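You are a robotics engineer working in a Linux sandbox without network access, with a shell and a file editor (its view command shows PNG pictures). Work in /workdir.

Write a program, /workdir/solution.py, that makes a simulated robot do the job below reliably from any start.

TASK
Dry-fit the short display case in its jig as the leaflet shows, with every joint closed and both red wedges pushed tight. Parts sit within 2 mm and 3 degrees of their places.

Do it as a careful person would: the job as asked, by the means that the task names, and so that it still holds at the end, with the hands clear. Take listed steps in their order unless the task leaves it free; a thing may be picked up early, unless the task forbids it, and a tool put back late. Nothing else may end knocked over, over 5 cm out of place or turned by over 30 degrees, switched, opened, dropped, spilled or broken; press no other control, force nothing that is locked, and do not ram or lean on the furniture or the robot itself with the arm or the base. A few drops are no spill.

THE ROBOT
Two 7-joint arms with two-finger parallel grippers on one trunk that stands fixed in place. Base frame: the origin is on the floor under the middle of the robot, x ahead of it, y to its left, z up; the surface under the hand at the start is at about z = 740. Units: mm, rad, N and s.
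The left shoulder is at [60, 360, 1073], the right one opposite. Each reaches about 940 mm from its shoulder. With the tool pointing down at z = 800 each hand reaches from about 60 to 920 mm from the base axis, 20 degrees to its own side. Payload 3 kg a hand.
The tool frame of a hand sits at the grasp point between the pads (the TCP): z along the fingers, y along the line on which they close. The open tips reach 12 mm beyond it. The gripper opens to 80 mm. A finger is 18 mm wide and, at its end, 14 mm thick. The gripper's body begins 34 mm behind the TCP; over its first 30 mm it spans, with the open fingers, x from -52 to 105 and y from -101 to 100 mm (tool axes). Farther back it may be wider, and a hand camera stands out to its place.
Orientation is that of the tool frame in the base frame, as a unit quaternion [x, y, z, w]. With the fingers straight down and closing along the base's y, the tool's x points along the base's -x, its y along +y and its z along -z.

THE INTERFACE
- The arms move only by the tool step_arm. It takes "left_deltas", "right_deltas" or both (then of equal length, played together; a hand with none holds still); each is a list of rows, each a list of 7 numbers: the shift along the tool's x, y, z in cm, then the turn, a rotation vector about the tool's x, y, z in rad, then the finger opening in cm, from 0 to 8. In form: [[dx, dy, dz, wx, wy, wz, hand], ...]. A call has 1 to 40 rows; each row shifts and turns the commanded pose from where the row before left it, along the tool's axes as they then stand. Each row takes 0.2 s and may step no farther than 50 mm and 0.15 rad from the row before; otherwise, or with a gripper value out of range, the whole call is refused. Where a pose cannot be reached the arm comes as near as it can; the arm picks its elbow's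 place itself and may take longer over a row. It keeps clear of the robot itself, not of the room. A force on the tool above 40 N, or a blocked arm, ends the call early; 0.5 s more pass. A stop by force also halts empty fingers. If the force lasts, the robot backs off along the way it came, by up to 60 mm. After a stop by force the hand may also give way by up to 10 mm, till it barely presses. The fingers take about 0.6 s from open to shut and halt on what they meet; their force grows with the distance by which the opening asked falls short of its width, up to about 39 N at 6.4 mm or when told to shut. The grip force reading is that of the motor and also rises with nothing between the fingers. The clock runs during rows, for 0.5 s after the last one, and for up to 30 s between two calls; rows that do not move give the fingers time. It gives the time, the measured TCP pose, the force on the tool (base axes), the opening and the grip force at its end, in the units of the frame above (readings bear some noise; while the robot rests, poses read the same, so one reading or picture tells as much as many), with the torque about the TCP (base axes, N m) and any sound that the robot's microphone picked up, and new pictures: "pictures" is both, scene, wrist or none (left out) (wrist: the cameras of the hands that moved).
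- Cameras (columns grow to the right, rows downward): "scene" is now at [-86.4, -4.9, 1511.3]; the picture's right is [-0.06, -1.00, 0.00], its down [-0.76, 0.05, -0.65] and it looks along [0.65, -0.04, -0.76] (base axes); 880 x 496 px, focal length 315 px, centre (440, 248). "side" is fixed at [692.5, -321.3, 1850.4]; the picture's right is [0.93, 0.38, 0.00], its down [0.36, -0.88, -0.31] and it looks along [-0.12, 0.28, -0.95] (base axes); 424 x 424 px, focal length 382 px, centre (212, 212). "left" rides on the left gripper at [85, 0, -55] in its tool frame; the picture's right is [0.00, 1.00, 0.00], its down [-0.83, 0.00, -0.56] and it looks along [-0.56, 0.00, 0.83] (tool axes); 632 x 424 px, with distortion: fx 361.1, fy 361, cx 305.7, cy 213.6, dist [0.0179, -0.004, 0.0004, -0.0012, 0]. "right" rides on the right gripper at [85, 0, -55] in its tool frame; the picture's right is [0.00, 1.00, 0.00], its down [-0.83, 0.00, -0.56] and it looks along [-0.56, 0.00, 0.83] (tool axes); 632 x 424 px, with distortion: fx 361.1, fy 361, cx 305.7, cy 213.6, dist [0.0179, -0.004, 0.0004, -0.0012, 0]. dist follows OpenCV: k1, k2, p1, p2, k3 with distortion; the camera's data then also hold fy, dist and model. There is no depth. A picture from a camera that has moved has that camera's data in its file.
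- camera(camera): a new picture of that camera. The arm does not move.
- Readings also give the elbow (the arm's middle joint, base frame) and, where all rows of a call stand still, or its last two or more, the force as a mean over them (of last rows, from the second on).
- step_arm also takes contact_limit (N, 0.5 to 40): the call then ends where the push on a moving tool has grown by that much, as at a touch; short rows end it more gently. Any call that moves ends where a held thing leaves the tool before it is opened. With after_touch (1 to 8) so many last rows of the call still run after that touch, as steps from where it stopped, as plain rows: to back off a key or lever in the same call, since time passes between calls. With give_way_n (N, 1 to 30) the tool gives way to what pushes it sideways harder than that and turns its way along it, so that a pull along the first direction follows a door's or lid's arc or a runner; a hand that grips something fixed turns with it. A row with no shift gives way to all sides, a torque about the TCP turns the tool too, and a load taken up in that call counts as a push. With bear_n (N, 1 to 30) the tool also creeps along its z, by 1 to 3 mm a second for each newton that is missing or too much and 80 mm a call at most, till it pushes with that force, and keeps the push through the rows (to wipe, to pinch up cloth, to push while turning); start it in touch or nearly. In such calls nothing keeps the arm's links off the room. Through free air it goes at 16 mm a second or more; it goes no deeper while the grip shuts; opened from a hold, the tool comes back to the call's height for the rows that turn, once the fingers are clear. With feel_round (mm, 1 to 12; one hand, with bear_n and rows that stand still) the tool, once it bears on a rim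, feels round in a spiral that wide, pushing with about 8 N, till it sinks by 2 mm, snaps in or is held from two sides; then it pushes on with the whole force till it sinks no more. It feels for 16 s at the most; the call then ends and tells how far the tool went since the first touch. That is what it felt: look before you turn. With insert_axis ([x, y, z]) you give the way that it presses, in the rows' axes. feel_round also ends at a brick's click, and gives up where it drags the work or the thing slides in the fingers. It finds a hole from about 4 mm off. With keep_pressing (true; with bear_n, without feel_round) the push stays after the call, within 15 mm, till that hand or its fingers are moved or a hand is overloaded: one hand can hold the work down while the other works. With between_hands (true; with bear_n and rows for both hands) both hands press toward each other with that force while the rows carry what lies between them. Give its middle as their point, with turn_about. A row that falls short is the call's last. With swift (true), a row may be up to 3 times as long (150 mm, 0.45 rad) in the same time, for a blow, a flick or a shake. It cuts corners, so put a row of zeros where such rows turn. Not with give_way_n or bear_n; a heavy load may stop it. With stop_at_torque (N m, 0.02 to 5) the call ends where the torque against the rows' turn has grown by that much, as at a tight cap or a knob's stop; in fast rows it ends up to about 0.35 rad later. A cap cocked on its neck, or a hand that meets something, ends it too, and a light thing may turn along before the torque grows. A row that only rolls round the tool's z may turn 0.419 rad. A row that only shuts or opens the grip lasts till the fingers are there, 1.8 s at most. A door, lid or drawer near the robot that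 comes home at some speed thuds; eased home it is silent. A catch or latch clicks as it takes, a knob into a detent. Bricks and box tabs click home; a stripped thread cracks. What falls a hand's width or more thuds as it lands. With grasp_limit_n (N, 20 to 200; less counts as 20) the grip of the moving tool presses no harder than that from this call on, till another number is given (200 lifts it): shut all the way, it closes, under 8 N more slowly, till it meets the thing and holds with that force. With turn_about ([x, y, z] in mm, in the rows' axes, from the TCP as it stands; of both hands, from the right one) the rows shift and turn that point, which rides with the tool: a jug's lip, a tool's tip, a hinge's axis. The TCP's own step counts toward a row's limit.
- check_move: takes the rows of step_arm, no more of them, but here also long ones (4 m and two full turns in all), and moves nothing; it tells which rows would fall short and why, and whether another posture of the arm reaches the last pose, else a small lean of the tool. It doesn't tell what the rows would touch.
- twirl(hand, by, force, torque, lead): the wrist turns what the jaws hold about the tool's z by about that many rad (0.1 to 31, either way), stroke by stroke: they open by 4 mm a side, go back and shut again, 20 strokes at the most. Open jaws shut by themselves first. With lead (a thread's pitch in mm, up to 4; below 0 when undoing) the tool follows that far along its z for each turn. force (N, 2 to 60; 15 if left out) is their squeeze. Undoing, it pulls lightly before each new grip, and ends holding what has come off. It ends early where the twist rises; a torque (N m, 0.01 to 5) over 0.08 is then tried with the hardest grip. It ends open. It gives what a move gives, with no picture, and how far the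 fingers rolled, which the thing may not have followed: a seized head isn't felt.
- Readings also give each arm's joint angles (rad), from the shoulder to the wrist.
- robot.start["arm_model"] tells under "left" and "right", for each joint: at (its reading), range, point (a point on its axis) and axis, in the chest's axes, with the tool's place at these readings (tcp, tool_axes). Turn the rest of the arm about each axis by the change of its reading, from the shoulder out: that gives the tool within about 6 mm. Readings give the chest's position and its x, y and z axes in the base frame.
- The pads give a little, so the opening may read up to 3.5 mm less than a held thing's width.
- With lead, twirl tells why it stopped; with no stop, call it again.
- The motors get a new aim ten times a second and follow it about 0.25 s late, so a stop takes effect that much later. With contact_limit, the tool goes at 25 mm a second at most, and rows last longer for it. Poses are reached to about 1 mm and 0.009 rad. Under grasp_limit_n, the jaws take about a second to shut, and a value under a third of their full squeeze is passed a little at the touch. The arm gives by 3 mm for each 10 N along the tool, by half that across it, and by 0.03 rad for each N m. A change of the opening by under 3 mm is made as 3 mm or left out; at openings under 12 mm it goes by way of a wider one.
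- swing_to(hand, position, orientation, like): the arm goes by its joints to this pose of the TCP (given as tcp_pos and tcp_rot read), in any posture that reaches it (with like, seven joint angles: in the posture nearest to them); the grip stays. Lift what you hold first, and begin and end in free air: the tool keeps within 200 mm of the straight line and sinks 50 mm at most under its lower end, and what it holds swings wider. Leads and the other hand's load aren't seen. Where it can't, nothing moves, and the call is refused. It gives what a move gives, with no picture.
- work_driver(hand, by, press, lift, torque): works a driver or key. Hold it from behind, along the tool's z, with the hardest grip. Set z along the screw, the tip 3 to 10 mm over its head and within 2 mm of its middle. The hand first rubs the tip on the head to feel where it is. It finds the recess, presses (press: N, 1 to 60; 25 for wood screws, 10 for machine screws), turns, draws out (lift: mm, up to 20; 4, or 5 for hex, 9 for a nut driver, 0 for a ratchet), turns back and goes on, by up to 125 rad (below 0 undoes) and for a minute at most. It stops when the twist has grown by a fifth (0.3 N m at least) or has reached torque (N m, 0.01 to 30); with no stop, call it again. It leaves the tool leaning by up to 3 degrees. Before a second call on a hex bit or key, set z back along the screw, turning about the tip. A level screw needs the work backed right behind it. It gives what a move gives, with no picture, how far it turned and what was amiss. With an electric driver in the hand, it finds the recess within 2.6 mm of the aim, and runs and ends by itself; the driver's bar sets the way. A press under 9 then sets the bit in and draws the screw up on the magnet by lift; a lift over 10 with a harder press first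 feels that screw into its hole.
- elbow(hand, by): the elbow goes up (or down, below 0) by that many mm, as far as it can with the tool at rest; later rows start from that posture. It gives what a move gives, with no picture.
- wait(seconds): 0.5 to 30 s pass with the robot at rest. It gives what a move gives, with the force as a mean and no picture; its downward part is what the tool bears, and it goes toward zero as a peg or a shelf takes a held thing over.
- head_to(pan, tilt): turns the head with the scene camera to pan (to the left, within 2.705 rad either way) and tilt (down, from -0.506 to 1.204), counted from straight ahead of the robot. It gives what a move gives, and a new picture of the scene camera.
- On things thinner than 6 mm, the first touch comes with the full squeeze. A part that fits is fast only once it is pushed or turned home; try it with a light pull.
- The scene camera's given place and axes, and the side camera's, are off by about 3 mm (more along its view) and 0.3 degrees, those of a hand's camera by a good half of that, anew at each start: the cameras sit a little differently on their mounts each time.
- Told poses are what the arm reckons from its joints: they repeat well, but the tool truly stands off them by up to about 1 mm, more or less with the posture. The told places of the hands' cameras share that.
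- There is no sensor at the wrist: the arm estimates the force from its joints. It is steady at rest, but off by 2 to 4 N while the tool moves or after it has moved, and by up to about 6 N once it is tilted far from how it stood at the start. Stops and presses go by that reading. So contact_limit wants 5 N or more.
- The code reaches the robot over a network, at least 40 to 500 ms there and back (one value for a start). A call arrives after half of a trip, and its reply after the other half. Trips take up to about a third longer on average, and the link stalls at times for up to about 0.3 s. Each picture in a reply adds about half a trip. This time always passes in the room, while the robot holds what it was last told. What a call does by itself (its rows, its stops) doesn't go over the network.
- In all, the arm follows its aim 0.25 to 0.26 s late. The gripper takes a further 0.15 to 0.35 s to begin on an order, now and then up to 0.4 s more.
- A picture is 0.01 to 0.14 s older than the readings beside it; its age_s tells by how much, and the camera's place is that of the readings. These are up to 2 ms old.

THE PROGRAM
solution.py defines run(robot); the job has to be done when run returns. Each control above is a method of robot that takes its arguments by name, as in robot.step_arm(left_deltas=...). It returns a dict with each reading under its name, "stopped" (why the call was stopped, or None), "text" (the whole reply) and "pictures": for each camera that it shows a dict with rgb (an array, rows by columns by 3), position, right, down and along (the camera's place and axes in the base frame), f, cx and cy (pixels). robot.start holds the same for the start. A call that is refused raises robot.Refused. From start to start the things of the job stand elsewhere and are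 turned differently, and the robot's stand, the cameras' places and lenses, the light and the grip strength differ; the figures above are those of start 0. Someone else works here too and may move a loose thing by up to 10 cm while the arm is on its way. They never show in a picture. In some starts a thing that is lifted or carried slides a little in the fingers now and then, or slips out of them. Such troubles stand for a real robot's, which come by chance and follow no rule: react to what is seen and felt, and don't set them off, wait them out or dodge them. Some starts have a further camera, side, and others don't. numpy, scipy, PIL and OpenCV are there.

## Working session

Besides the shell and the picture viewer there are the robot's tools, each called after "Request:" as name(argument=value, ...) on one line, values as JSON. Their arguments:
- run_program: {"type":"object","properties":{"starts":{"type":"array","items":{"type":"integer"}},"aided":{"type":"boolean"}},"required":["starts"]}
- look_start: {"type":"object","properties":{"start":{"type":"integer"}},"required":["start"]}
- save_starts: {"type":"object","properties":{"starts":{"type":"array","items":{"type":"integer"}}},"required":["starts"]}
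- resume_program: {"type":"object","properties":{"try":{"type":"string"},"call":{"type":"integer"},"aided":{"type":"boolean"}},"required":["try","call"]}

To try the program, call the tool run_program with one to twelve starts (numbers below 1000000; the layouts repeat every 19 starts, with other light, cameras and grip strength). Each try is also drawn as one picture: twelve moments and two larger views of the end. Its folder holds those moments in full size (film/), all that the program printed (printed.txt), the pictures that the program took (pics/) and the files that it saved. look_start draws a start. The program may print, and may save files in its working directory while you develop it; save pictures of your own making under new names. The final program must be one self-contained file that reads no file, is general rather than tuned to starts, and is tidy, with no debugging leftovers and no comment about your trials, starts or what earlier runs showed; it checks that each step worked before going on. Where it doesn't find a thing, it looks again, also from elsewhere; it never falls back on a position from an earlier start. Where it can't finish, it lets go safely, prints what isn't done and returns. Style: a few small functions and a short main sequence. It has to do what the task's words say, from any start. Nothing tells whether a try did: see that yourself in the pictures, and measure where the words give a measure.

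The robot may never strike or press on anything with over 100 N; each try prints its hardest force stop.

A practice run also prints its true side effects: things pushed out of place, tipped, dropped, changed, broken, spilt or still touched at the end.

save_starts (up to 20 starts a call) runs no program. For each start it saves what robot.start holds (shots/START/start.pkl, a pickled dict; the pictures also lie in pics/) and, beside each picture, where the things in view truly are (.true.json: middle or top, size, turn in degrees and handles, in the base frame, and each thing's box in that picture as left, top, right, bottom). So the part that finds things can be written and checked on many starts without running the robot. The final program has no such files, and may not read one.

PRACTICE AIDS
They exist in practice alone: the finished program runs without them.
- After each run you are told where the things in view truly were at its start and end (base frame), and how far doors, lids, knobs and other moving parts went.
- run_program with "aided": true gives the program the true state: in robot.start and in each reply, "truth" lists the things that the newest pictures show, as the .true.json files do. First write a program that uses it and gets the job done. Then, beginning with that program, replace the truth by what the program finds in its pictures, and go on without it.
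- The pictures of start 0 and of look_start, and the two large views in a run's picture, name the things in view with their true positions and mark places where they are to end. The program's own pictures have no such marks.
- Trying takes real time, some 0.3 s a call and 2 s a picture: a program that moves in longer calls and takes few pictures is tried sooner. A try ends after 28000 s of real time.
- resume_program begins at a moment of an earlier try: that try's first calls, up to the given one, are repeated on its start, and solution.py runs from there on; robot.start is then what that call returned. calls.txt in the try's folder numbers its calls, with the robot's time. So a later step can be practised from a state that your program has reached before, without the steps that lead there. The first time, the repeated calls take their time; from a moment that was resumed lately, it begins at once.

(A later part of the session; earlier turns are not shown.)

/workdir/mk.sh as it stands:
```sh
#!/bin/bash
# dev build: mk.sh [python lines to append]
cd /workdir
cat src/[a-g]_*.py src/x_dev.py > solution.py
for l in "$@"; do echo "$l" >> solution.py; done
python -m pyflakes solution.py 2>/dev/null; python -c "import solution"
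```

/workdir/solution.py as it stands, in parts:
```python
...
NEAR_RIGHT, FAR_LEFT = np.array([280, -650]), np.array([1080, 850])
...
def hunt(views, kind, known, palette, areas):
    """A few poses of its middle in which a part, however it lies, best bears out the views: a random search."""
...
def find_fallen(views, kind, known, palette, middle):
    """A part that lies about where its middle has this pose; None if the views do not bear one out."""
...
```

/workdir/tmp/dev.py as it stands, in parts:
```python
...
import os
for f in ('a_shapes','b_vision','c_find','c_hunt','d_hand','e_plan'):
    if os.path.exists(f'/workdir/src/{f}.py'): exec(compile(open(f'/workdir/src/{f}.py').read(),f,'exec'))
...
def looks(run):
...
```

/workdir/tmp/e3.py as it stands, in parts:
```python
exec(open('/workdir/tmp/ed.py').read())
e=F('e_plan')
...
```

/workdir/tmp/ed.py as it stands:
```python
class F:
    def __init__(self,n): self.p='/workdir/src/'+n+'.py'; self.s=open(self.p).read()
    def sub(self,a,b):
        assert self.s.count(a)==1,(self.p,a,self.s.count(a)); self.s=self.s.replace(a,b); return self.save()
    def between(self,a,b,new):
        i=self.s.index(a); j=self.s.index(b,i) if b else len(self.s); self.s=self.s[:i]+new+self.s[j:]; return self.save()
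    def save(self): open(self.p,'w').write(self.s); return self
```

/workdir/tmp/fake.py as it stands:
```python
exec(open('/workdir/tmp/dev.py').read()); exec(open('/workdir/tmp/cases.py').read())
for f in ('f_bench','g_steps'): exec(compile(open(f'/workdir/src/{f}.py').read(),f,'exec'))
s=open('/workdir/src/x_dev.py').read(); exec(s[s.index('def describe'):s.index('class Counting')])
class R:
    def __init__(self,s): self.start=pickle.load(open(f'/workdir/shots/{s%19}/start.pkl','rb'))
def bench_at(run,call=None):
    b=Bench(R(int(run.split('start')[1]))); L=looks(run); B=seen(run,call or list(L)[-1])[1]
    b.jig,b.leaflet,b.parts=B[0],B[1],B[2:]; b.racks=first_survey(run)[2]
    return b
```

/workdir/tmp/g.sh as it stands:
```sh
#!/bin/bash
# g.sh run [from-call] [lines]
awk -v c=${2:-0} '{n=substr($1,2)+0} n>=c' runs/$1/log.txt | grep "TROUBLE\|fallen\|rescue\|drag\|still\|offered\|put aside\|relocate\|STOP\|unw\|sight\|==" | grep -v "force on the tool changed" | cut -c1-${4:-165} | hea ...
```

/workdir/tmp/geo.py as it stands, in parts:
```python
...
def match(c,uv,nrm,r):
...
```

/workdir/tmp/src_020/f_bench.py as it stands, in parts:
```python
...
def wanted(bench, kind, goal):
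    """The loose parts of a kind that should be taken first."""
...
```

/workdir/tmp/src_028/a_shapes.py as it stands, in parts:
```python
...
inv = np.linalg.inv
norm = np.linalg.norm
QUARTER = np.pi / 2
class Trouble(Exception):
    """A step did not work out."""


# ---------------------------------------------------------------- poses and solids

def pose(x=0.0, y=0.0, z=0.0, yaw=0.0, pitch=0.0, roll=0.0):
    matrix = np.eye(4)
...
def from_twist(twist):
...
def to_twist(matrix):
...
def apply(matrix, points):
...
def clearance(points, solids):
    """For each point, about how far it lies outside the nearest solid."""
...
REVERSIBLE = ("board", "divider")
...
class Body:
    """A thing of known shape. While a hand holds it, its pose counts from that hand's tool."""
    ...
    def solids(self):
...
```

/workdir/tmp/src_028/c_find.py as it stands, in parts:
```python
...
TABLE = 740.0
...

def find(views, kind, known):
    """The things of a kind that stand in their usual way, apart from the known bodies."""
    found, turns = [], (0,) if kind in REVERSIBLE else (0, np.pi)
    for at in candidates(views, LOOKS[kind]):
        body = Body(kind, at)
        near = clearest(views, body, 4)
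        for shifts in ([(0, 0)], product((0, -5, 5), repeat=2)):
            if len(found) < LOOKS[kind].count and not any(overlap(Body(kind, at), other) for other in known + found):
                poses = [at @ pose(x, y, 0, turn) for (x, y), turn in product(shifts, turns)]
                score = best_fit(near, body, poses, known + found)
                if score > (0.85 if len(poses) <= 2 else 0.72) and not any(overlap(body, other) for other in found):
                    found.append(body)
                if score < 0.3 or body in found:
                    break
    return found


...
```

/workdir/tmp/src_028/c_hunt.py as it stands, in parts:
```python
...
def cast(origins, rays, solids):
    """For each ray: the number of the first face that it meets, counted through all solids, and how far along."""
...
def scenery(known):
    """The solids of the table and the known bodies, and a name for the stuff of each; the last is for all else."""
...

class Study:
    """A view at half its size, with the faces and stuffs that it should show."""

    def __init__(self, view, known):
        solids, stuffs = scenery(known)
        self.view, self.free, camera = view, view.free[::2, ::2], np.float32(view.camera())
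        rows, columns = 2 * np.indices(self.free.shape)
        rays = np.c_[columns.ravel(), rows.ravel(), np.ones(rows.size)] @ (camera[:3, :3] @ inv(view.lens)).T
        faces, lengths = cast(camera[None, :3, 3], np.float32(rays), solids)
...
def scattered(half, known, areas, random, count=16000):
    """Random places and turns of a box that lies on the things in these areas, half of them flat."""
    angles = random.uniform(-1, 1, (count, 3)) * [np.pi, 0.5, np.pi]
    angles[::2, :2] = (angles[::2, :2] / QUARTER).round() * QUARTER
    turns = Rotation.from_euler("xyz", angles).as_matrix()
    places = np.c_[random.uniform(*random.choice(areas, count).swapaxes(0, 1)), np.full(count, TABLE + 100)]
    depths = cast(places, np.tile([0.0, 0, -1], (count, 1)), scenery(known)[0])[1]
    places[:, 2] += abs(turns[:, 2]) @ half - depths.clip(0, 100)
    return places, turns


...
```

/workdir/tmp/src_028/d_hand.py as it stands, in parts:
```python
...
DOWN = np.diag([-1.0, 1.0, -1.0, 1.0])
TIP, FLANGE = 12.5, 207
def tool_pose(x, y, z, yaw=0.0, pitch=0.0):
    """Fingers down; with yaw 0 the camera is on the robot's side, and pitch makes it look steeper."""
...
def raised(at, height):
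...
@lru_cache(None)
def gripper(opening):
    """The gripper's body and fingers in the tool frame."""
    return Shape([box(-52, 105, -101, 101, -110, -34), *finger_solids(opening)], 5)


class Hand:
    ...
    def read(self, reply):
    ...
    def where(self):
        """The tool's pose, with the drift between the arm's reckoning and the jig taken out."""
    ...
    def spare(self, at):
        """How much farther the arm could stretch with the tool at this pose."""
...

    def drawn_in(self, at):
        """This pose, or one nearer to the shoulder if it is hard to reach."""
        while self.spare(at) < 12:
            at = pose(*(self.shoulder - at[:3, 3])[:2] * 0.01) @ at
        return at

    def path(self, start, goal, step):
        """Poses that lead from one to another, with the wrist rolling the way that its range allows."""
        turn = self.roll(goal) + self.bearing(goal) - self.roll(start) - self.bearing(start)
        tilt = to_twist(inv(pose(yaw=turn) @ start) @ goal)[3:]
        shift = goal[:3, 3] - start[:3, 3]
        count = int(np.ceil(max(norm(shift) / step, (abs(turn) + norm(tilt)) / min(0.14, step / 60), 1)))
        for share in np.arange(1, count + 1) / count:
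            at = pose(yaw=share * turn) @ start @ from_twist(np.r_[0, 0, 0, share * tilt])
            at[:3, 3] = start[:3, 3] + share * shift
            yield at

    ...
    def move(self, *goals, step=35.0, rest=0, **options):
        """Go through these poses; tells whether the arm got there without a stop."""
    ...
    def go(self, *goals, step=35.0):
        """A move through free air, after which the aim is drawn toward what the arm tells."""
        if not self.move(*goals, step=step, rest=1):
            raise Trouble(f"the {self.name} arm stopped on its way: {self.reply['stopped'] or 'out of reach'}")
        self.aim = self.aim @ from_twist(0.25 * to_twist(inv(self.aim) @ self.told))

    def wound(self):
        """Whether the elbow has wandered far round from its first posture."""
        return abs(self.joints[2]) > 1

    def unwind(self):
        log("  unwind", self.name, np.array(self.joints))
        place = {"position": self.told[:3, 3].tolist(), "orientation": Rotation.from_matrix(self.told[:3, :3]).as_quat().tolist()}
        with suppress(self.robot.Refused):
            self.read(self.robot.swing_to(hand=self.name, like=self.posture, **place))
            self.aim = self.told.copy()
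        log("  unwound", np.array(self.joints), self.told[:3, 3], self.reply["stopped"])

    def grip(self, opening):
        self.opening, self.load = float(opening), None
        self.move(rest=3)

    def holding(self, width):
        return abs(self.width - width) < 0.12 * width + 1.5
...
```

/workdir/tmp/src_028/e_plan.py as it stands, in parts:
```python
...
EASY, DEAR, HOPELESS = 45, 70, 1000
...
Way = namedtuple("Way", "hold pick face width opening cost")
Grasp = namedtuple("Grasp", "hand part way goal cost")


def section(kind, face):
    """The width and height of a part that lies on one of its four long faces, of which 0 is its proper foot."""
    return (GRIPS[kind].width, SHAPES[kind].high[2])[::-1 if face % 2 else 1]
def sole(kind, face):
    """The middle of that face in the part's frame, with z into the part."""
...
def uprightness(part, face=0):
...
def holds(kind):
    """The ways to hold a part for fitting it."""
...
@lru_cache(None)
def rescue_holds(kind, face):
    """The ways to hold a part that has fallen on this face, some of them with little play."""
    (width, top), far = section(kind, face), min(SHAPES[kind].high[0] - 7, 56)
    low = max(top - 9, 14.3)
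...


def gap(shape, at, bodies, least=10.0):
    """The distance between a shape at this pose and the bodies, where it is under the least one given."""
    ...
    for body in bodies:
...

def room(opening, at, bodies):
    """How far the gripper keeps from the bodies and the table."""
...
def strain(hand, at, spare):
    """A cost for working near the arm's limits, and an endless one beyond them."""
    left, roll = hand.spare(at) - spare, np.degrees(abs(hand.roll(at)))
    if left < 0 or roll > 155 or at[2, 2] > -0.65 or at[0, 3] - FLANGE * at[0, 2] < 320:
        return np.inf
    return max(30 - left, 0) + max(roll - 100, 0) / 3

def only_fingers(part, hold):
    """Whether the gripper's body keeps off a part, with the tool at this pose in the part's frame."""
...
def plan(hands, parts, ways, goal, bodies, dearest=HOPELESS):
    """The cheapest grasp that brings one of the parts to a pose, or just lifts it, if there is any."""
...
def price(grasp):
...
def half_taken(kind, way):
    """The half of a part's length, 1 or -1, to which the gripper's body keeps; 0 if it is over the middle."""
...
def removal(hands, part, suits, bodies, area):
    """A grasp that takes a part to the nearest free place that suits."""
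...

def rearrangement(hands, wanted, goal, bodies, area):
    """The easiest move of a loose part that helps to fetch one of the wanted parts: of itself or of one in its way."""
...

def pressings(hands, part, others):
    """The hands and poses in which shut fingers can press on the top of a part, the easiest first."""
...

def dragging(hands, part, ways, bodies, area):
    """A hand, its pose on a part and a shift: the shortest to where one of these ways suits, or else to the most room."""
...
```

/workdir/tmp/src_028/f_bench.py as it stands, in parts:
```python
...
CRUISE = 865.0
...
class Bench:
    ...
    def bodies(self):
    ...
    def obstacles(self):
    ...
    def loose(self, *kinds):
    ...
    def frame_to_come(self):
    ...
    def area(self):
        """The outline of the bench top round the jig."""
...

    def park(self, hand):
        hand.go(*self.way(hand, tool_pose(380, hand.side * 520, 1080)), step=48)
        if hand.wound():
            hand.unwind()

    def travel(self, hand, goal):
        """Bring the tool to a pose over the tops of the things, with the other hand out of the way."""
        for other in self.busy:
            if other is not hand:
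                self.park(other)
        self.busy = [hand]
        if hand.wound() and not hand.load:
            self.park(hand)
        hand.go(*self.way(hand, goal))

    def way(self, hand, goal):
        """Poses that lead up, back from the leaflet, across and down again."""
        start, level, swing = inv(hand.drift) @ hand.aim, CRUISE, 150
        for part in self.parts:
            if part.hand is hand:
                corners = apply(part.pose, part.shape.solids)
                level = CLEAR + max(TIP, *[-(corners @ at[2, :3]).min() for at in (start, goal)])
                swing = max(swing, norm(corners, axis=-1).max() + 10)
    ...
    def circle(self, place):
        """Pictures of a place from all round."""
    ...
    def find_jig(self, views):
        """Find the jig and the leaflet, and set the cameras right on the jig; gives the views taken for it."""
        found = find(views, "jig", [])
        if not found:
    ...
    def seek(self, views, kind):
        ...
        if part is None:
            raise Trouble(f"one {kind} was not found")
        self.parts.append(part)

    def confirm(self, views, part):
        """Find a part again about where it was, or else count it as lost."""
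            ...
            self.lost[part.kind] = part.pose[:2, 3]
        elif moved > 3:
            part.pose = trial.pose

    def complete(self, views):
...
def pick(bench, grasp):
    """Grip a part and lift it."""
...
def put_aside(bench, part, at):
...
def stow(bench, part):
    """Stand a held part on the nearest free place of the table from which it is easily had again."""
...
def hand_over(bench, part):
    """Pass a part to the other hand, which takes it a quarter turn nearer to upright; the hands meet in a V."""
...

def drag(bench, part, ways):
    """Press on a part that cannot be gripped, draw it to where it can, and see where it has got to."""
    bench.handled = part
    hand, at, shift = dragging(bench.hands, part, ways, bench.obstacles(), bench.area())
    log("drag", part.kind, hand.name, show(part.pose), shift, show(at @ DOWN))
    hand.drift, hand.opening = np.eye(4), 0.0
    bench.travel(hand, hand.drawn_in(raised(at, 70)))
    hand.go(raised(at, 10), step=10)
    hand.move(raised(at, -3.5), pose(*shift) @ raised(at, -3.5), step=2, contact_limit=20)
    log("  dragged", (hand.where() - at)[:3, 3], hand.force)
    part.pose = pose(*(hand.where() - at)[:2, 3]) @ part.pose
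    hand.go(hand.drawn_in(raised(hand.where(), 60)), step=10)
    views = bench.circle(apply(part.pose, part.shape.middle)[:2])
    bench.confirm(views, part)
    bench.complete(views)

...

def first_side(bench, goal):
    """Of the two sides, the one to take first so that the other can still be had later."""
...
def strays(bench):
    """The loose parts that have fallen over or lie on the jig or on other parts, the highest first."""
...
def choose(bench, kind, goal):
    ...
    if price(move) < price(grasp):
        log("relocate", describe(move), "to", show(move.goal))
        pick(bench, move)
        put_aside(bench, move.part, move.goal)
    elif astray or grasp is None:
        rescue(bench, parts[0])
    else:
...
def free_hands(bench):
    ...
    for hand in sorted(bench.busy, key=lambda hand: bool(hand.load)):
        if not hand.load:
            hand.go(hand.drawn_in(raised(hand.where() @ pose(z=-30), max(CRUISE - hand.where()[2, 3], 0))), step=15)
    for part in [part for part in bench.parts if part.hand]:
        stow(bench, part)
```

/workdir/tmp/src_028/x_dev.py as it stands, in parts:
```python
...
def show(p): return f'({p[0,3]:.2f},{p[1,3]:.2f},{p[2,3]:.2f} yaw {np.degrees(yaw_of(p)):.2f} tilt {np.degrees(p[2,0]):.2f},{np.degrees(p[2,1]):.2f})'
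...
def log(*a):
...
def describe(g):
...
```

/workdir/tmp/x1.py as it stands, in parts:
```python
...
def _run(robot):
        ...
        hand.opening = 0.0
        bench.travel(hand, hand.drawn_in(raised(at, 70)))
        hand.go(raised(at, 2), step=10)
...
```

```bash
cd /workdir; cat > tmp/t34.py <<'E'
import glob,re,collections
tot=collections.Counter(); sl=collections.Counter()
for f in sorted(glob.glob('runs/02[0-8]_*/log.txt')):
    last=None; n=0
    for l in open(f):
        m=re.match(r'c(\d+) sight (\w+) (\w+) (\d+) \((.*?)\)',l)
        if m:
            d=m[5]; z=re.search(r'z(\d+)',d)[1]; t=abs(int(re.search(r't(-?\d+)',d)[1])); fa=re.search(r'f(\d)',d)
            last=(m[2], 'f'+(fa[1] if fa else '0'), 'z'+z if m[2] in('side','end','wedge') else '', 'tipped' if t>3 else ''); tot[last]+=1; ll=l; n+=1
        if 'slipped out' in l: sl[last]+=1; print(f[5:16],n,l.split()[0],ll[:75].strip())
for k in sorted(tot): 
    if tot[k]>6 or sl[k]: print(k,tot[k],sl[k])
E
python tmp/t34.py
```

```text
020_start0/ 8 c207 c202 sight board left 30 (x-60 z14 p0 t0 w0 yaw -8) (725.12,471.85,755.31 y
020_start1/ 1 c46 c41 sight side left 6 (x0 z43 p0 t0 w0 yaw -81) (695.83,129.59,740.29 yaw -
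020_start17 2 c82 c60 sight end right 12 (x0 z43 p0 t0 w0 yaw -179) (616.93,-228.44,739.94 ya
020_start6/ 6 c163 c158 sight board left 28 (x-60 z14 p0 t0 w0 yaw 6) (729.49,468.95,755.30 ya
020_start6/ 9 c278 c273 sight board left 38 (x-60 z14 p0 t-0 w-0 yaw -174) (564.04,372.77,755.
020_start7/ 6 c163 c158 sight board left 29 (x-60 z14 p0 t0 w0 yaw 7) (686.85,527.99,755.94 ya
020_start7/ 8 c224 c220 sight board left 29 (x-60 z14 p0 t0 w0 yaw 7) (503.68,583.88,755.81 ya
020_start8/ 2 c64 c59 sight end left 4 (x0 z43 p0 t0 w0 yaw 175) (472.74,-150.15,740.16 yaw 1
020_start9/ 1 c46 c42 sight side right 33 (x0 z43 p0 t12 w0 yaw 90) (780.24,-4.41,740.17 yaw
020_start9/ 6 c229 c224 sight board left 28 (x-60 z14 p0 t0 w0 yaw -1) (559.55,427.26,755.34 y
020_start9/ 13 c413 c408 sight wedge right 8 (x-0 z23 p0 t0 w0 yaw 86) (716.83,-290.69,740.12 y
021_start13 1 c47 c41 sight end left 22 (f0 x-56 z43 p0 t0 o26 yaw -5) (525.27,299.94,740.20
023_start21 6 c259 c251 sight end left 4 (f0 x0 z43 p0 t0 o26 yaw -0) (574.34,-168.47,740.56 y
023_start21 8 c347 c341 sight end left 4 (f0 x0 z43 p0 t0 o26 yaw -0) (575.77,-167.46,739.00 y
023_start21 9 c402 c396 sight end left 22 (f3 x56 z14 p0 t0 o62 yaw 7) (609.34,298.34,748.38 y
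024_start33 20 c808 c802 sight divider left 1 (f0 x0 z34 p0 t-0 o14 yaw 0) (515.51,264.53,740.0
024_start34 1 c47 c41 sight side left 7 (f0 x0 z43 p0 t0 o26 yaw -92) (428.97,-33.00,740.11 y
024_start34 2 c143 c113 sight end left 22 (f2 x-56 z43 p0 t0 o26 yaw 4) (558.98,-137.33,791.86
024_start38 7 c191 c185 sight board left 31 (f0 x-64 z14 p0 t0 o58 yaw -8) (551.63,496.54,755.
024_start38 8 c244 c238 sight board left 31 (f0 x-64 z14 p0 t-0 o58 yaw -5) (545.99,496.56,755
024_start39 6 c167 c162 sight board left 30 (f0 x-64 z14 p0 t0 o58 yaw -7) (678.02,442.61,755.
024_start39 8 c242 c237 sight board left 31 (f0 x-64 z14 p0 t0 o58 yaw -7) (513.19,540.10,755.
024_start41 2 c66 c60 sight end left 4 (f0 x0 z43 p0 t0 o26 yaw -175) (509.03,-118.62,740.17
024_start41 17 c559 c553 sight divider left 1 (f0 x0 z34 p0 t0 o14 yaw 0) (464.45,314.96,740.13
024_start41 29 c1257 c1251 sight divider left 2 (f0 x0 z34 p0 t0 o14 yaw 0) (540.20,317.86,739.9
026_start50 6 c169 c163 sight board left 30 (f0 x-64 z14 p0 t0 o58 yaw -3) (739.67,484.78,755.
026_start50 8 c243 c237 sight board left 31 (f0 x-64 z14 p0 t0 o58 yaw -3) (568.80,571.06,755.
026_start54 11 c298 c292 sight wedge right 9 (f0 x-0 z23 p0 t0 o48 yaw -22) (675.74,-221.78,739
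026_start54 21 c596 c590 sight divider right 4 (f0 x0 z34 p0 t0 o14 yaw -15) (450.92,-336.61,74
026_start55 2 c67 c61 sight end right 12 (f0 x0 z43 p0 t0 o26 yaw -179) (616.54,-228.53,740.1
027_start41 1 c47 c41 sight board left 26 (f0 x-64 z14 p0 t0 o58 yaw 8) (492.91,596.83,755.45
028_start56 10 c320 c314 sight board left 32 (f0 x-64 z14 p0 t0 o58 yaw -2) (654.23,602.60,755.
028_start56 23 c738 c732 sight divider right 4 (f0 x0 z34 p0 t0 o14 yaw 11) (630.42,-333.80,749
028_start58 4 c175 c169 sight board left 20 (f0 x0 z14 p0 t0 o52 yaw -1) (516.85,147.31,758.27
028_start58 13 c529 c524 sight side right 21 (f0 x0 z43 p0 t0 o26 yaw -84) (735.85,-268.54,740.
028_start58 17 c724 c719 sight wedge right 31 (f0 x18 z29 p0 t-6 o49 yaw -2) (429.88,-174.66,73
028_start59 12 c382 c376 sight side left 74 (f0 x36 z50 p0 t-17 o31 yaw -88) (839.86,47.70,740.
028_start63 17 c951 c945 sight wedge right 19 (f0 x-0 z23 p0 t0 o48 yaw -177) (765.98,-237.36,7
028_start66 15 c547 c541 sight side left 15 (f0 x0 z43 p0 t0 o26 yaw 180) (675.58,232.36,740.57
028_start66 21 c943 c937 sight wedge right 0 (f0 x-0 z15 p0 t0 o48 yaw 47) (632.13,-303.04,788.
('board', 'f0', '', '') 334 15
('divider', 'f0', '', '') 242 5
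('end', 'f0', 'z43', '') 122 7
('end', 'f1', 'z14', '') 8 0
('end', 'f2', 'z43', '') 9 1
('end', 'f3', 'z14', '') 2 1
('side', 'f0', 'z43', '') 93 4
('side', 'f0', 'z43', 'tipped') 32 1
('side', 'f0', 'z50', '') 7 0
('side', 'f0', 'z50', 'tipped') 15 1
('wedge', 'f0', 'z15', '') 2 1
('wedge', 'f0', 'z23', '') 53 3
('wedge', 'f0', 'z23', 'tipped') 12 0
('wedge', 'f0', 'z29', 'tipped') 6 1
```

```bash
cd /workdir; cat > tmp/e4.py <<'E'
exec(open('/workdir/tmp/ed.py').read())
f=F('c_find')
f.sub('''def find(views, kind, known):
    """The things of a kind that stand in their usual way, apart from the known bodies."""''','''def find(views, kind, known, least=0.72):
    """The things of a kind that stand in their usual way, apart from the known bodies, with this support at least."""''')
f.sub("(0.85 if len(poses) <= 2 else 0.72)","(0.85 if len(poses) <= 2 else least)")
f=F('c_hunt')
f.sub('''class Study:''','''def depths(points, known):
    """How far it is down from each point to the table or a known body."""
    return cast(points, np.tile([0.0, 0, -1], (len(points), 1)), scenery(known)[0])[1]


def settle(body, known):
    """Level a body that seems nearly level, and put it on what it seems nearly to rest on."""
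    middle, up = pose(*body.shape.middle), body.pose[2, :3]
    turn = from_twist(np.r_[0, 0, 0, np.cross(up.round(), up)])
    level = Body(body.kind, body.pose @ middle @ turn @ inv(middle))
    if abs(up).max() > 0.99 and abs(level.solids() - body.solids()).max() < 2:
        body.pose = level.pose
    below = depths(apply(body.pose, body.shape.points) + [0, 0, 3], known)
    drop = below[below > 0].min() - 3
    if drop < 3:
        body.pose = pose(z=0.7 - drop) @ body.pose


class Study:''')
f.sub('''    depths = cast(places, np.tile([0.0, 0, -1], (count, 1)), scenery(known)[0])[1]
    places[:, 2] += abs(turns[:, 2]) @ half - depths.clip(0, 100)
''','''    places[:, 2] += abs(turns[:, 2]) @ half - depths(places, known).clip(0, 100)
''')
f=F('a_shapes')
f.sub('''    """A step did not work out."""
''','''    """A step did not work out."""


class Stuck(Trouble):
    """An arm cannot go on in the posture that it is in."""
''')
f=F('d_hand')
f.between('    def drawn_in','    def path','''    def eased(self, at):
        """This pose, or one nearer to the shoulder or farther from it if it is hard to reach."""
        while not 12 < self.spare(at) < 440:
            at = pose(*(self.shoulder - at[:3, 3])[:2] * (0.01 if self.spare(at) < 200 else -0.01)) @ at
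        return at

''')
f.between('''        if not self.move(*goals, step=step, rest=1):''','    def grip','''        if not self.move(*goals, step=step, rest=1):
            reason = self.reply["stopped"]
            raise (Trouble if reason else Stuck)(f"the {self.name} arm stopped on its way: {reason or 'out of reach'}")
        self.aim = self.aim @ from_twist(0.25 * to_twist(inv(self.aim) @ self.told))

    def wound(self):
        """Whether the elbow has wandered far round from its first posture."""
        return abs(self.joints[2]) > 1

    def swing(self, goal):
        """Go to a pose by the joints, and so come back to about the first posture."""
        log("  unwind", self.name, np.array(self.joints), self.told[:3, 3])
        turn = Rotation.from_matrix(goal[:3, :3]).as_quat()
        with suppress(self.robot.Refused):
            self.read(self.robot.swing_to(hand=self.name, position=goal[:3, 3].tolist(), orientation=turn.tolist(),
                                          like=self.posture))
            self.aim = self.told.copy()
        log("  unwound", np.array(self.joints), self.told[:3, 3], self.reply["stopped"])
        self.go(goal)

''')
f=F('e_plan')
f.sub('''    if left < 0 or roll > 155 or at[2, 2] > -0.65 or at[0, 3] - FLANGE * at[0, 2] < 320:
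        return np.inf
    return max(30 - left, 0) + max(roll - 100, 0) / 3''','''    if not 0 < left < 480 or roll > 155 or at[2, 2] > -0.65 or at[0, 3] - FLANGE * at[0, 2] < 320:
        return np.inf
    return max(30 - left, left - 430, 0) + max(roll - 100, 0) / 3''')
f.between('def pressings',None,'''def touches(hands, part, others):
    """The ways for shut fingers to shift a part, the surest first: to push it from an end, or to press on its top."""
    face = max(range(4), key=lambda face: uprightness(part, face))
    top, length = part.pose @ sole(part.kind, face) @ pose(z=section(part.kind, face)[1]), part.shape.high[0]
    heading = np.arctan2(part.pose[1, 0], part.pose[0, 0])
    places = [(40 + 40 * abs(along), 300, top @ pose(along * length), None) for along in (0, -0.4, 0.4, -0.7, 0.7)]
    for end, apart in product((-1, 1), (17, 24, 34)):
        x, y, z = apply(part.pose, part.shape.middle + [end * (length + apart), 0, 0])
        places.append((apart - 17, 60, pose(x, y, max(z - 3, TABLE + 2.2), heading), -end * pose(yaw=heading)[:3, 0]))
    options = []
    for (cost, leaning, place, ahead), turn, lean in product(places, range(4), (0, -0.3, 0.3, -0.6, 0.6)):
        at = place @ pose(0, 0, 9 * abs(lean), turn * QUARTER, lean) @ DOWN @ pose(z=-TIP)
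        if only_fingers(part, inv(part.pose) @ at) and room(0, at, others + [part] * (ahead is not None)) > 2:
            options += [Touch(hand, at, ahead, cost + leaning * abs(lean) + strain(hand, at, 8)) for hand in hands]
    return sorted((touch for touch in options if touch.cost < HOPELESS), key=price)


def shifts(part, others, area):
    """Level moves along which a part meets nothing; a tall one only goes lengthwise."""
    width, top = section(part.kind, max(range(4), key=lambda face: uprightness(part, face)))
    headings = np.arctan2(part.pose[1, 0], part.pose[0, 0]) + np.radians(range(0, 360, 180 if top > width else 30))
    moves = [pose(8 * np.cos(heading), 8 * np.sin(heading)) for heading in headings]
    least = min(gap(part.shape, raised(part.pose, 1.5), others), 0) - 1.5
    for count in range(1, 33):
        moves = [move for move in moves for at in [pose(*count * move[:3, 3]) @ raised(part.pose, 1.5)]
                 if gap(part.shape, at, others) > least and clearance(np.r_[at[:2, 3], TABLE - 15][None], area[None]) < 0]
        if count in (3, 5, 8, 11, 15, 20, 26, 32):
            yield from (count * move[:3, 3] for move in moves)


def dragging(hands, part, ways, bodies, area):
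    """A touch and a shift that bring a part to where one of these ways suits, or else to somewhere roomy."""
    def serves(touch, shift):
        poses = [pose(*share * shift) @ touch.at for share in np.linspace(1, 0, int(norm(shift) / 30) + 2, False)]
        return ((touch.ahead is None or touch.ahead @ shift > 0.99 * norm(shift))
                and all(strain(touch.hand, at, 8) < np.inf and room(0, at, others) > 2 for at in poses))

    others = [body for body in bodies if body is not part]
    options = touches(hands, part, others)
    moves = [(touch, shift) for shift in shifts(part, others, area)
             for touch in islice((touch for touch in options if serves(touch, shift)), 1)]
    if not moves:
        raise Trouble(f"the {part.kind} can be neither gripped nor drawn out")
    for touch, shift in sorted(moves, key=lambda move: move[0].cost + norm(move[1])):
        if plan(hands, [Body(part.kind, pose(*shift * (1 - 8 / norm(shift))) @ part.pose)], ways, None, others, DEAR):
            return touch, shift
    return max(moves, key=lambda move: gap(part.shape, pose(*move[1]) @ raised(part.pose, 1.5), others, 40)
               - move[0].cost / 10 + np.random.uniform(0, 15))
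''')
f.sub('''Grasp = namedtuple("Grasp", "hand part way goal cost")
''','''Grasp = namedtuple("Grasp", "hand part way goal cost")

# Shut fingers at a part, and the direction in which they push it; None where they press on its top.
Touch = namedtuple("Touch", "hand at ahead cost")
''')
f=F('f_bench')
f.s=f.s.replace('drawn_in','eased'); f.save()
f.between('    def park','    def way','''    def park(self, hand):
        """Bring a hand to its own side, and its arm into a plain posture."""
        home = tool_pose(380, hand.side * 520, 1080)
        with suppress(Stuck):
            hand.go(*self.way(hand, home), step=48)
            if not hand.wound():
                return
        hand.swing(home)

    def travel(self, hand, goal):
        """Bring the tool to a pose over the tops of the things, with the other hand out of the way."""
        for other in self.busy:
            if other is not hand:
                self.park(other)
        self.busy = [hand]
        if hand.load or not hand.wound():
            with suppress(Stuck):
                return hand.go(*self.way(hand, goal))
        self.park(hand)
        hand.go(*self.way(hand, goal))

''')
f.sub('find(views, "jig", [])','find(views, "jig", [], 0.45)')
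f.sub('''            raise Trouble(f"one {kind} was not found")
''','''            raise Trouble(f"one {kind} was not found")
        settle(part, self.obstacles())
        log("  settled", show(part.pose))
''')
f.sub('''        elif moved > 3:
            part.pose = trial.pose
''','''        elif moved > 3 or not trusted:
            part.pose = trial.pose
            if not part.fitted:
                settle(part, others + self.racks)
''')
f.between('def drag','    views = bench.circle(apply','''def drag(bench, part, ways):
    """Push or draw a part that cannot be gripped to where it can, and see where it has got to."""
    bench.handled = part
    (hand, at, ahead, cost), shift = dragging(bench.hands, part, ways, bench.obstacles(), bench.area())
    log("drag", part.kind, hand.name, ahead is None, round(cost), show(part.pose), shift, show(at @ DOWN))
    hand.drift, hand.opening = np.eye(4), 0.0
    bench.travel(hand, hand.eased(raised(at, 70)))
    hand.go(raised(at, 20), step=10)
    low = raised(at, -4 * (ahead is None))
    hand.move(low, pose(*shift) @ low, step=3, contact_limit=22)
    log("  dragged", (hand.where() - at)[:3, 3], hand.force)
    part.pose = pose(*(hand.where() - at)[:2, 3] * (1 - 6 / norm(shift))) @ part.pose
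    with suppress(Stuck):
        hand.go(hand.eased(raised(hand.where(), 60)), step=10)
''')
f.sub('''        if not hand.load:
            hand.go(hand.eased(raised(hand.where() @ pose(z=-30), max(CRUISE - hand.where()[2, 3], 0))), step=15)
''','''        if not hand.load:
            with suppress(Stuck):
                hand.go(hand.eased(raised(hand.where() @ pose(z=-30), max(CRUISE - hand.where()[2, 3], 0))), step=15)
''')
E
python tmp/e4.py; grep -n "drawn_in\|unwind" src/[a-g]*.py | cut -c1-120; cat tmp/t31.py
```

```text
src/d_hand.py:113:        log("  unwind", self.name, np.array(self.joints), self.told[:3, 3])
exec(open('/workdir/tmp/fake.py').read())
def rways(part): return [way for face in range(4) if uprightness(part, face) > 0.55 for way in rescue_holds(part.kind, face)]
for run,kind in (('026_start50','board'),('024_start38','board'),('024_start41','divider'),('024_start40','wedge')):
    b=bench_at(run)
    for part in b.loose(kind):
        t=time.time(); g=plan(b.hands,[part],rways(part),None,b.obstacles()); t1=time.time()-t
        if price(g)<45: continue
        print(run,kind,show(part.pose),g and describe(g),round(t1,1))
        t=time.time()
        try:
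            h,at,s=dragging(b.hands,part,rways(part),b.obstacles(),b.area()); print('   ',h.name,show(at@DOWN),s,round(time.time()-t,1))
        except Trouble as e: print('   ',e,round(time.time()-t,1))
```

```bash
cd /workdir; for s in 57 62; do grep "drag " runs/028_start$s/log.txt | head -2 | cut -c1-120; done; cat > tmp/t31.py <<'E'
exec(open('/workdir/tmp/fake.py').read())
def rways(part): return [way for face in range(4) if uprightness(part, face) > 0.55 for way in rescue_holds(part.kind, face)]
C=[('028_start59',429),('028_start63',132),('028_start63',212),('028_start64',383),('028_start64',None),('026_start50',None),('024_start41',None),('028_start57',None),('028_start62',None)]
for run,call in C[int(sys.argv[1])::2]:
    b=bench_at(run,call and max(c for c in looks(run) if c<=call))
    for part in b.loose():
        if part.hand or (part not in strays(b) and not (part.kind=='board' and part.pose[2,3]<745)): continue
        was=show(part.pose); settle(part,[o for o in b.obstacles() if o is not part])
        t=time.time(); g=plan(b.hands,[part],rways(part),None,b.obstacles()); t1=time.time()-t
        print(run,part.kind,was,'->',show(part.pose),g and describe(g),round(t1,1),flush=True)
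        if g: continue
        t=time.time()
        try:
            T,s=dragging(b.hands,part,rways(part),b.obstacles(),b.area()); print('   ',T.hand.name,'press' if T.ahead is None else 'push',round(T.cost),show(T.at@DOWN),s,round(time.time()-t,1))
        except Trouble as e: print('   ',e,round(time.time()-t,1))
E
(python tmp/t31.py 0 > tmp/o1.txt 2>&1 & python tmp/t31.py 1 > tmp/o2.txt 2>&1; wait); cat tmp/o1.txt tmp/o2.txt
```

```text
c299 drag board left (612.79,215.83,747.10 yaw -179.33 tilt 0.00,9.41) [-0.19 16.    0.  ] (616.45,219.13,766.67 yaw 0.6
c327 drag board left (613.31,231.39,744.30 yaw 1.57 tilt 0.54,-0.05) [-70.35  38.09   0.  ] (613.14,231.40,762.00 yaw -8
c377 drag board left (542.28,283.22,738.34 yaw 8.34 tilt 0.41,-0.21) [-2.32 15.83  0.  ] (542.15,283.27,756.04 yaw -81.6
c393 drag board left (542.54,297.16,738.34 yaw 8.34 tilt 0.41,-0.21) [15.83  2.32  0.  ] (542.40,297.20,756.04 yaw -81.6
028_start59 side (819.23,72.54,748.51 yaw 100.15 tilt 0.05,57.29) -> (819.23,72.54,752.29 yaw 100.15 tilt 0.00,57.30) None 0.6
    left push 44 (830.60,250.19,765.01 yaw -177.55 tilt -32.35,-0.00) [  10.92 -255.77    0.  ] 9.7
028_start64 side (691.85,65.11,748.09 yaw 82.93 tilt -0.15,57.28) -> (691.85,65.11,750.89 yaw 82.93 tilt -0.00,57.30) None 3.7
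    the side can be neither gripped nor drawn out 1.7
024_start41 divider (537.78,335.80,742.80 yaw -0.04 tilt -0.02,54.24) -> (537.78,335.80,743.60 yaw -0.04 tilt -0.02,54.24) None 0.5
    left press 40 (537.79,321.93,764.59 yaw 0.02 tilt -0.02,-18.47) [19.99 34.64  0.  ] 7.9
028_start62 board (554.47,298.41,737.24 yaw 7.41 tilt 0.18,-0.33) -> (554.46,298.42,740.37 yaw 7.41 tilt 0.00,-0.00) None 4.8
    left push 0 (640.23,309.58,754.70 yaw -82.59 tilt 0.00,0.00) [-87.26 -11.36   0.  ] 47.9
028_start64 side (688.18,68.79,747.79 yaw 90.00 tilt -0.14,49.76) -> (688.18,68.79,751.48 yaw 90.00 tilt -0.14,49.76) None 6.3
    left press 61 (700.31,132.93,782.01 yaw -179.75 tilt -28.41,0.14) [ -1.14 256.     0.  ] 75.9
028_start64 end (650.71,-19.23,747.38 yaw 91.53 tilt -0.13,50.47) -> (650.71,-19.23,751.06 yaw 91.53 tilt -0.13,50.47) None 6.8
    left press 68 (665.63,-74.72,781.56 yaw -178.23 tilt -27.13,0.13) [-18.92 -35.24   0.  ] 32.2
026_start50 board (591.88,346.21,739.97 yaw 179.43 tilt 0.02,-0.00) -> (591.88,346.21,740.54 yaw 179.43 tilt 0.00,-0.00) None 4.4
    left push 0 (678.38,345.36,754.70 yaw -90.57 tilt 0.00,0.00) [-88.     0.87   0.  ] 33.7
028_start57 board (390.61,262.17,738.96 yaw 179.15 tilt -0.67,-1.53) -> (390.58,262.10,740.58 yaw 179.14 tilt -0.00,-0.00) board right 2 (f0 x0 z14 p0 t0 o58 yaw -1) 0.1
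```

```bash
cd /workdir; cat > tmp/e4.py <<'E'
exec(open('/workdir/tmp/ed.py').read())
f=F('c_hunt')
f.sub('''    below = depths(apply(body.pose, body.shape.points) + [0, 0, 3], known)
    drop = below[below > 0].min() - 3
''','''    points = apply(body.pose, body.shape.points)
    below = depths(points[points[:, 2] < points[:, 2].min() + 0.5] + [0, 0, 4], known)
    drop = below[below > 0].min(initial=10) - 4
''')
E
python tmp/e4.py; (python tmp/t31.py 0 > tmp/o1.txt 2>&1 & python tmp/t31.py 1 > tmp/o2.txt 2>&1; wait); cat tmp/o1.txt tmp/o2.txt; tmp/g.sh 028_start63 40 8 170;  cat tmp/plan_draw.py | head -20
```

```text
028_start59 side (819.23,72.54,748.51 yaw 100.15 tilt 0.05,57.29) -> (819.23,72.54,748.78 yaw 100.15 tilt 0.00,57.30) None 1.0
    left push 44 (830.60,250.19,761.49 yaw -177.55 tilt -32.35,-0.00) [  10.92 -255.77    0.  ] 9.0
028_start64 side (691.85,65.11,748.09 yaw 82.93 tilt -0.15,57.28) -> (691.85,65.11,749.12 yaw 82.93 tilt -0.00,57.30) None 3.3
    the side can be neither gripped nor drawn out 3.1
024_start41 divider (537.78,335.80,742.80 yaw -0.04 tilt -0.02,54.24) -> (537.78,335.80,743.60 yaw -0.04 tilt -0.02,54.24) None 0.3
    left press 40 (537.79,321.93,764.59 yaw 0.02 tilt -0.02,-18.47) [76.2  44.01  0.  ] 6.1
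028_start62 board (554.47,298.41,737.24 yaw 7.41 tilt 0.18,-0.33) -> (554.46,298.42,740.37 yaw 7.41 tilt 0.00,-0.00) None 5.5
    left push 0 (640.23,309.58,754.70 yaw -82.59 tilt 0.00,0.00) [-87.26 -11.36   0.  ] 46.2
028_start64 side (688.18,68.79,747.79 yaw 90.00 tilt -0.14,49.76) -> (688.18,68.79,748.43 yaw 90.00 tilt -0.14,49.76) None 6.5
    left press 61 (700.31,132.93,778.96 yaw -179.75 tilt -28.41,0.14) [ -1.14 256.     0.  ] 53.6
028_start64 end (650.71,-19.23,747.38 yaw 91.53 tilt -0.13,50.47) -> (650.71,-19.23,748.34 yaw 91.53 tilt -0.13,50.47) None 4.4
    left press 130 (666.14,-18.67,782.35 yaw -178.23 tilt -11.00,0.13) [-18.92 -35.24   0.  ] 42.3
026_start50 board (591.88,346.21,739.97 yaw 179.43 tilt 0.02,-0.00) -> (591.88,346.21,740.54 yaw 179.43 tilt 0.00,-0.00) None 2.8
    left push 0 (678.38,345.36,754.70 yaw -90.57 tilt 0.00,0.00) [-88.     0.87   0.  ] 29.3
028_start57 board (390.61,262.17,738.96 yaw 179.15 tilt -0.67,-1.53) -> (390.58,262.10,740.58 yaw 179.14 tilt -0.00,-0.00) board right 2 (f0 x0 z14 p0 t0 o58 yaw -1) 0.1
c41 sight side left 6 (f0 x0 z43 p0 t0 o26 yaw -82) (692.19,133.40,740.29 yaw -82.35 tilt -0.05,0.13) 0.99 moved [0.59 0.60 0.35 0.03 0.01 -0.08]
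c47 TROUBLE dropped on purpose [('side', '(608.22,106.50,815.89 yaw -89.68 tilt 0.11,0.16)', 20.8)]
c73   still there? side False (608.22,106.50,815.89 yaw -89.68 tilt 0.11,0.16) 0.36 8.2
c86   fallen side (662.55,136.57,740.11 yaw -87.12 tilt 0.06,-0.24) 0.92
c86 == 0 the far side t = 221.5
c88 sight side left 32 (f0 x0 z43 p0 t12 o31 yaw -88) (760.34,39.69,740.30 yaw -87.61 tilt 0.03,0.01) 0.85 moved [0.35 0.24 0.54 -0.26 -0.01 0.03]
c94 TROUBLE dropped on purpose [('side', '(643.24,39.82,817.35 yaw -87.55 tilt -0.04,12.01)', 20.8)]
c120   still there? side False (643.24,39.82,817.35 yaw -87.55 tilt -0.04,12.01) 0.44 6.7
exec(open('/workdir/tmp/dev.py').read())
def topdown(W,title='',sc=0.55,extra=()):
    im=np.full((int(750*sc),int(1350*sc),3),255,np.uint8)
    P=lambda p:np.c_[(720-p[:,1])*sc,(1050-p[:,0])*sc].astype(np.int32)
    col={'jig':(160,160,160),'side':(220,120,60),'end':(200,90,90),'board':(90,60,40),'wedge':(255,0,0),'divider':(200,180,60),'leaflet':(100,100,255)}
    for b in W:
        for s in b.solids():
            cv2.polylines(im,[cv2.convexHull(P(s))],True,col.get(b.kind,(0,200,0)),1)
        if b.kind in('side','end','wedge'):
            q=P(apply(b.pose,np.array([[0,0,0],[0,-25,0.],[30,0,0]]))); cv2.line(im,tuple(q[0]),tuple(q[1]),(0,0,255),1); cv2.line(im,tuple(q[0]),tuple(q[2]),(0,160,0),1)
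    for y in(360,-360):
        c=P(np.array([[60,y]]))[0]; cv2.circle(im,tuple(c),int(800*sc),(220,220,220),1)
    for s in extra: cv2.polylines(im,[cv2.convexHull(P(s))],True,(0,0,0),1)
    cv2.putText(im,title,(5,20),0,.7,(0,0,0),2); return im
if __name__=='__main__':
    ims=[]
    for s in map(int,sys.argv[1:]):
        f=f'tmp/world{s}.pkl'
        W=[Body(k,p) for k,p in pickle.load(open(f,'rb'))] if os.path.exists(f) else truth(s)
        ims.append(topdown(W,str(s)))
```

```bash
cd /workdir; cat > tmp/e4.py <<'E'
exec(open('/workdir/tmp/ed.py').read())
f=F('e_plan')
f.between('def rearrangement','def touches','''def neighbours(wanted, bodies, reach):
    """The loose parts, other than those from the racks, within reach of the wanted ones."""
    return [part for part in bodies if part.kind in ("side", "end", "wedge") and not part.fitted
            and part not in wanted and gap(part.shape, part.pose, wanted, reach) < reach]


def clearing(hands, parts, wanted, bodies, area):
    """The easiest move of one of these parts to well away from the wanted ones."""
    def aside(moved, others):
        return (gap(moved.shape, moved.pose, wanted, 110) >= 110
                and plan(hands, [moved], holds(moved.kind), None, others, EASY))

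    return min((removal(hands, part, aside, bodies, area) for part in parts), key=price, default=None)


def rearrangement(hands, wanted, goal, bodies, area):
    """The easiest move of a loose part that helps to fetch a wanted one: of that itself or of one in its way."""
    def handy(moved, others):
        return plan(hands, [moved], ways, goal, [body for body in others if not body.foreseen], EASY)

    def lift(without=None):
        return price(plan(hands, wanted, ways, None, [body for body in standing if body is not without]))

    ways, standing = holds(wanted[0].kind), [body for body in bodies if not body.foreseen]
    moves, now = [removal(hands, part, handy, bodies, area) for part in wanted if part.kind not in REVERSIBLE], lift()
    hindering = [part for part in neighbours(wanted, standing, 110) if now > EASY and lift(part) < now - 15]
    return min(moves + [clearing(hands, hindering, wanted, bodies, area)], key=price)


''')
f.sub('''def gap(shape''','''def ways_as_it_lies(part):
    return [way for face in range(4) if uprightness(part, face) > 0.55 for way in rescue_holds(part.kind, face)]


def gap(shape''')
f.sub('''def dragging(hands, part, ways, bodies, area):
    """A touch and a shift that bring a part to where one of these ways suits, or else to somewhere roomy."""''','''def dragging(hands, part, bodies, area):
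    """A touch and a shift that bring a part to where it can be gripped, or else to somewhere roomy."""''')
f.sub('''    options = touches(hands, part, others)
''','''    options, ways = touches(hands, part, others), ways_as_it_lies(part)
''')
f=F('f_bench')
f.sub('def drag(bench, part, ways):','def drag(bench, part):')
f.sub('dragging(bench.hands, part, ways, ','dragging(bench.hands, part, ')
f.between('def rescue','def first_side','''def relocate(bench, grasp):
    log("relocate", describe(grasp), "to", show(grasp.goal))
    pick(bench, grasp)
    put_aside(bench, grasp.part, grasp.goal)


def make_room(bench, part):
    """Move what stands near a part that cannot be gripped, or else that part itself."""
    move = clearing(bench.hands, neighbours([part], bench.parts, 45), [part],
                    bench.obstacles() + bench.frame_to_come(), bench.area())
    if move:
        relocate(bench, move)
    else:
        drag(bench, part)


def rescue(bench, parts):
    """Take a stray part and stand it upright on the table; if need be, only lay it where there is more room."""
    for part in parts:
        ways = ways_as_it_lies(part)
        righting = [way for way in ways if way.face == 0 or half_taken(part.kind, way)]
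        grasp = (plan(bench.hands, [part], righting, None, bench.obstacles(), 100)
                 or plan(bench.hands, [part], ways, None, bench.obstacles()))
        if grasp:
            log("rescue", part.kind, "face", grasp.way.face, half_taken(part.kind, grasp.way))
            pick(bench, grasp)
            while part.way.face and half_taken(part.kind, part.way):
                hand_over(bench, part)
            return stow(bench, part)
    make_room(bench, parts[np.random.randint(len(parts))])


''')
f.sub('''        log("relocate", describe(move), "to", show(move.goal))
        pick(bench, move)
        put_aside(bench, move.part, move.goal)
    elif astray or grasp is None:
        rescue(bench, parts[0])''','''        relocate(bench, move)
    elif astray or grasp is None:
        rescue(bench, astray or parts)''')
E
python tmp/e4.py; grep -n "not found" -B7 -A1 runs/028_start66/log.txt | grep -v "anchor\|lead\|gauge\|unw" | cut -c1-170 | head -40
```

```text
327-c807   seek wedge [ 635.19 -306.23]
328-c819   hunted wedge [ 633.19 -303.93  798.13] 11687
329-c819   fallen wedge (632.17,-303.20,788.51 yaw -128.87 tilt -0.00,0.10) 0.94
330-c819   hunted divider [903.94  51.34 760.67] 1459
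331-c819   seek divider [903.94  51.34]
332-c832   hunted divider [959.03 111.87 828.88] 1970
333-c832   fallen divider (955.22,129.08,800.53 yaw 81.11 tilt 24.89,30.82) 0.54
334:c832 TROUBLE one divider was not found []
335-c862   hunted divider [889.96  47.6  776.34] 1210
336-c862   seek divider [889.96  47.6 ]
337-c875   hunted divider [960.84 110.76 837.29] 1868
338-c875   fallen divider (953.80,123.10,836.12 yaw 94.26 tilt 31.76,36.30) 0.41
339:c875 TROUBLE one divider was not found []
340-c907   hunted divider [ 594.3  -304.74  768.56] 1696
```

```bash
cd /workdir; cat > tmp/e4.py <<'E'
exec(open('/workdir/tmp/ed.py').read())
f=F('f_bench')
f.between('        areas = [(NEAR_RIGHT, FAR_LEFT)]','    def confirm','''        areas = [(NEAR_RIGHT, FAR_LEFT)] + ([self.lost[kind] + [[-120], [120]]] if kind in self.lost else [])
        for first in range(len(areas)):
            middle = hunt(views, kind, self.obstacles(), self.palette, areas[first:])[0]
            log("  seek", kind, middle[:2, 3])
            views = views + self.circle(middle[:2, 3])
            part = find_fallen(views, kind, self.obstacles(), self.palette, middle)
            if part:
                settle(part, self.obstacles())
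                log("  settled", show(part.pose))
                return self.parts.append(part)
        raise Trouble(f"one {kind} was not found")

''')
E
python tmp/e4.py; sed -i 's/dragging(b.hands,part,rways(part),/dragging(b.hands,part,/' tmp/t31.py; ./mk.sh "TRIES=4"; python tmp/literal.py 028_start59 428 >> solution.py; python -c "import solution"
```

```text
(no output)
```

Request:
resume_program(try="028_start59", call=429)

```text
start 59: the program ran to its end; ended at 2173 s after 427 calls; force stops 0; side effects: none; picture: runs/032_start59/film.png
truly, at the start (base frame, mm): grooved cherry side middle [792.0, 79.0, 766.0], turned -89.0 degrees; grooved cherry side middle [841.0, 48.0, 766.0], turned 92.0 degrees; cherry end piece middle [703.0, 310.0, 766.0], turned 74.0 degrees; red wedge middle [911.0, -172.0, 752.0], turned -53.0 degrees; cherry end piece middle [645.0, -189.0, 766.0], turned -87.0 degrees; red wedge middle [719.0, -398.0, 752.0], turned 123.0 degrees; walnut back board middle [585.0, 552.0, 759.0], turned -92.0 degrees; walnut back board middle [582.0, 474.0, 759.0], turned -92.0 degrees; walnut back board middle [579.0, 396.0, 759.0], turned -92.0 degrees; walnut back board middle [760.0, 546.0, 759.0], turned -92.0 degrees; walnut back board middle [757.0, 468.0, 759.0], turned -92.0 degrees; walnut back board middle [754.0, 390.0, 759.0], turned -92.0 degrees; short maple divider middle [537.0, -233.0, 769.0], turned -91.0 degrees; short maple divider middle [536.0, -263.0, 769.0], turned -91.0 degrees; short maple divider middle [536.0, -293.0, 769.0], turned -91.0 degrees; short maple divider middle [535.0, -323.0, 769.0], turned -91.0 degrees
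truly, at the end (base frame, mm): grooved cherry side middle [712.0, 60.0, 778.0], turned -90.0 degrees; grooved cherry side middle [568.0, 60.0, 778.0], turned 90.0 degrees; cherry end piece middle [640.0, 212.0, 778.0], turned 90.0 degrees; red wedge middle [539.0, -25.0, 764.0], turned -90.0 degrees; cherry end piece middle [640.0, -92.0, 778.0], turned -90.0 degrees; red wedge middle [539.0, 175.0, 764.0], turned -90.0 degrees; walnut back board middle [641.0, -10.0, 761.0], turned -90.0 degrees; walnut back board middle [641.0, 85.0, 761.0], turned -90.0 degrees; walnut back board middle [641.0, 180.0, 761.0], turned -90.0 degrees; walnut back board middle [641.0, -58.0, 761.0], turned -90.0 degrees; walnut back board middle [641.0, 38.0, 761.0], turned -90.0 degrees; walnut back board middle [641.0, 133.0, 761.0], turned -90.0 degrees; short maple divider middle [641.0, 169.0, 784.0], turned -90.0 degrees; short maple divider middle [641.0, 132.0, 784.0], turned -90.0 degrees; short maple divider middle [641.0, 96.0, 784.0], turned -90.0 degrees; short maple divider middle [641.0, 61.0, 784.0], turned -90.0 degrees
```

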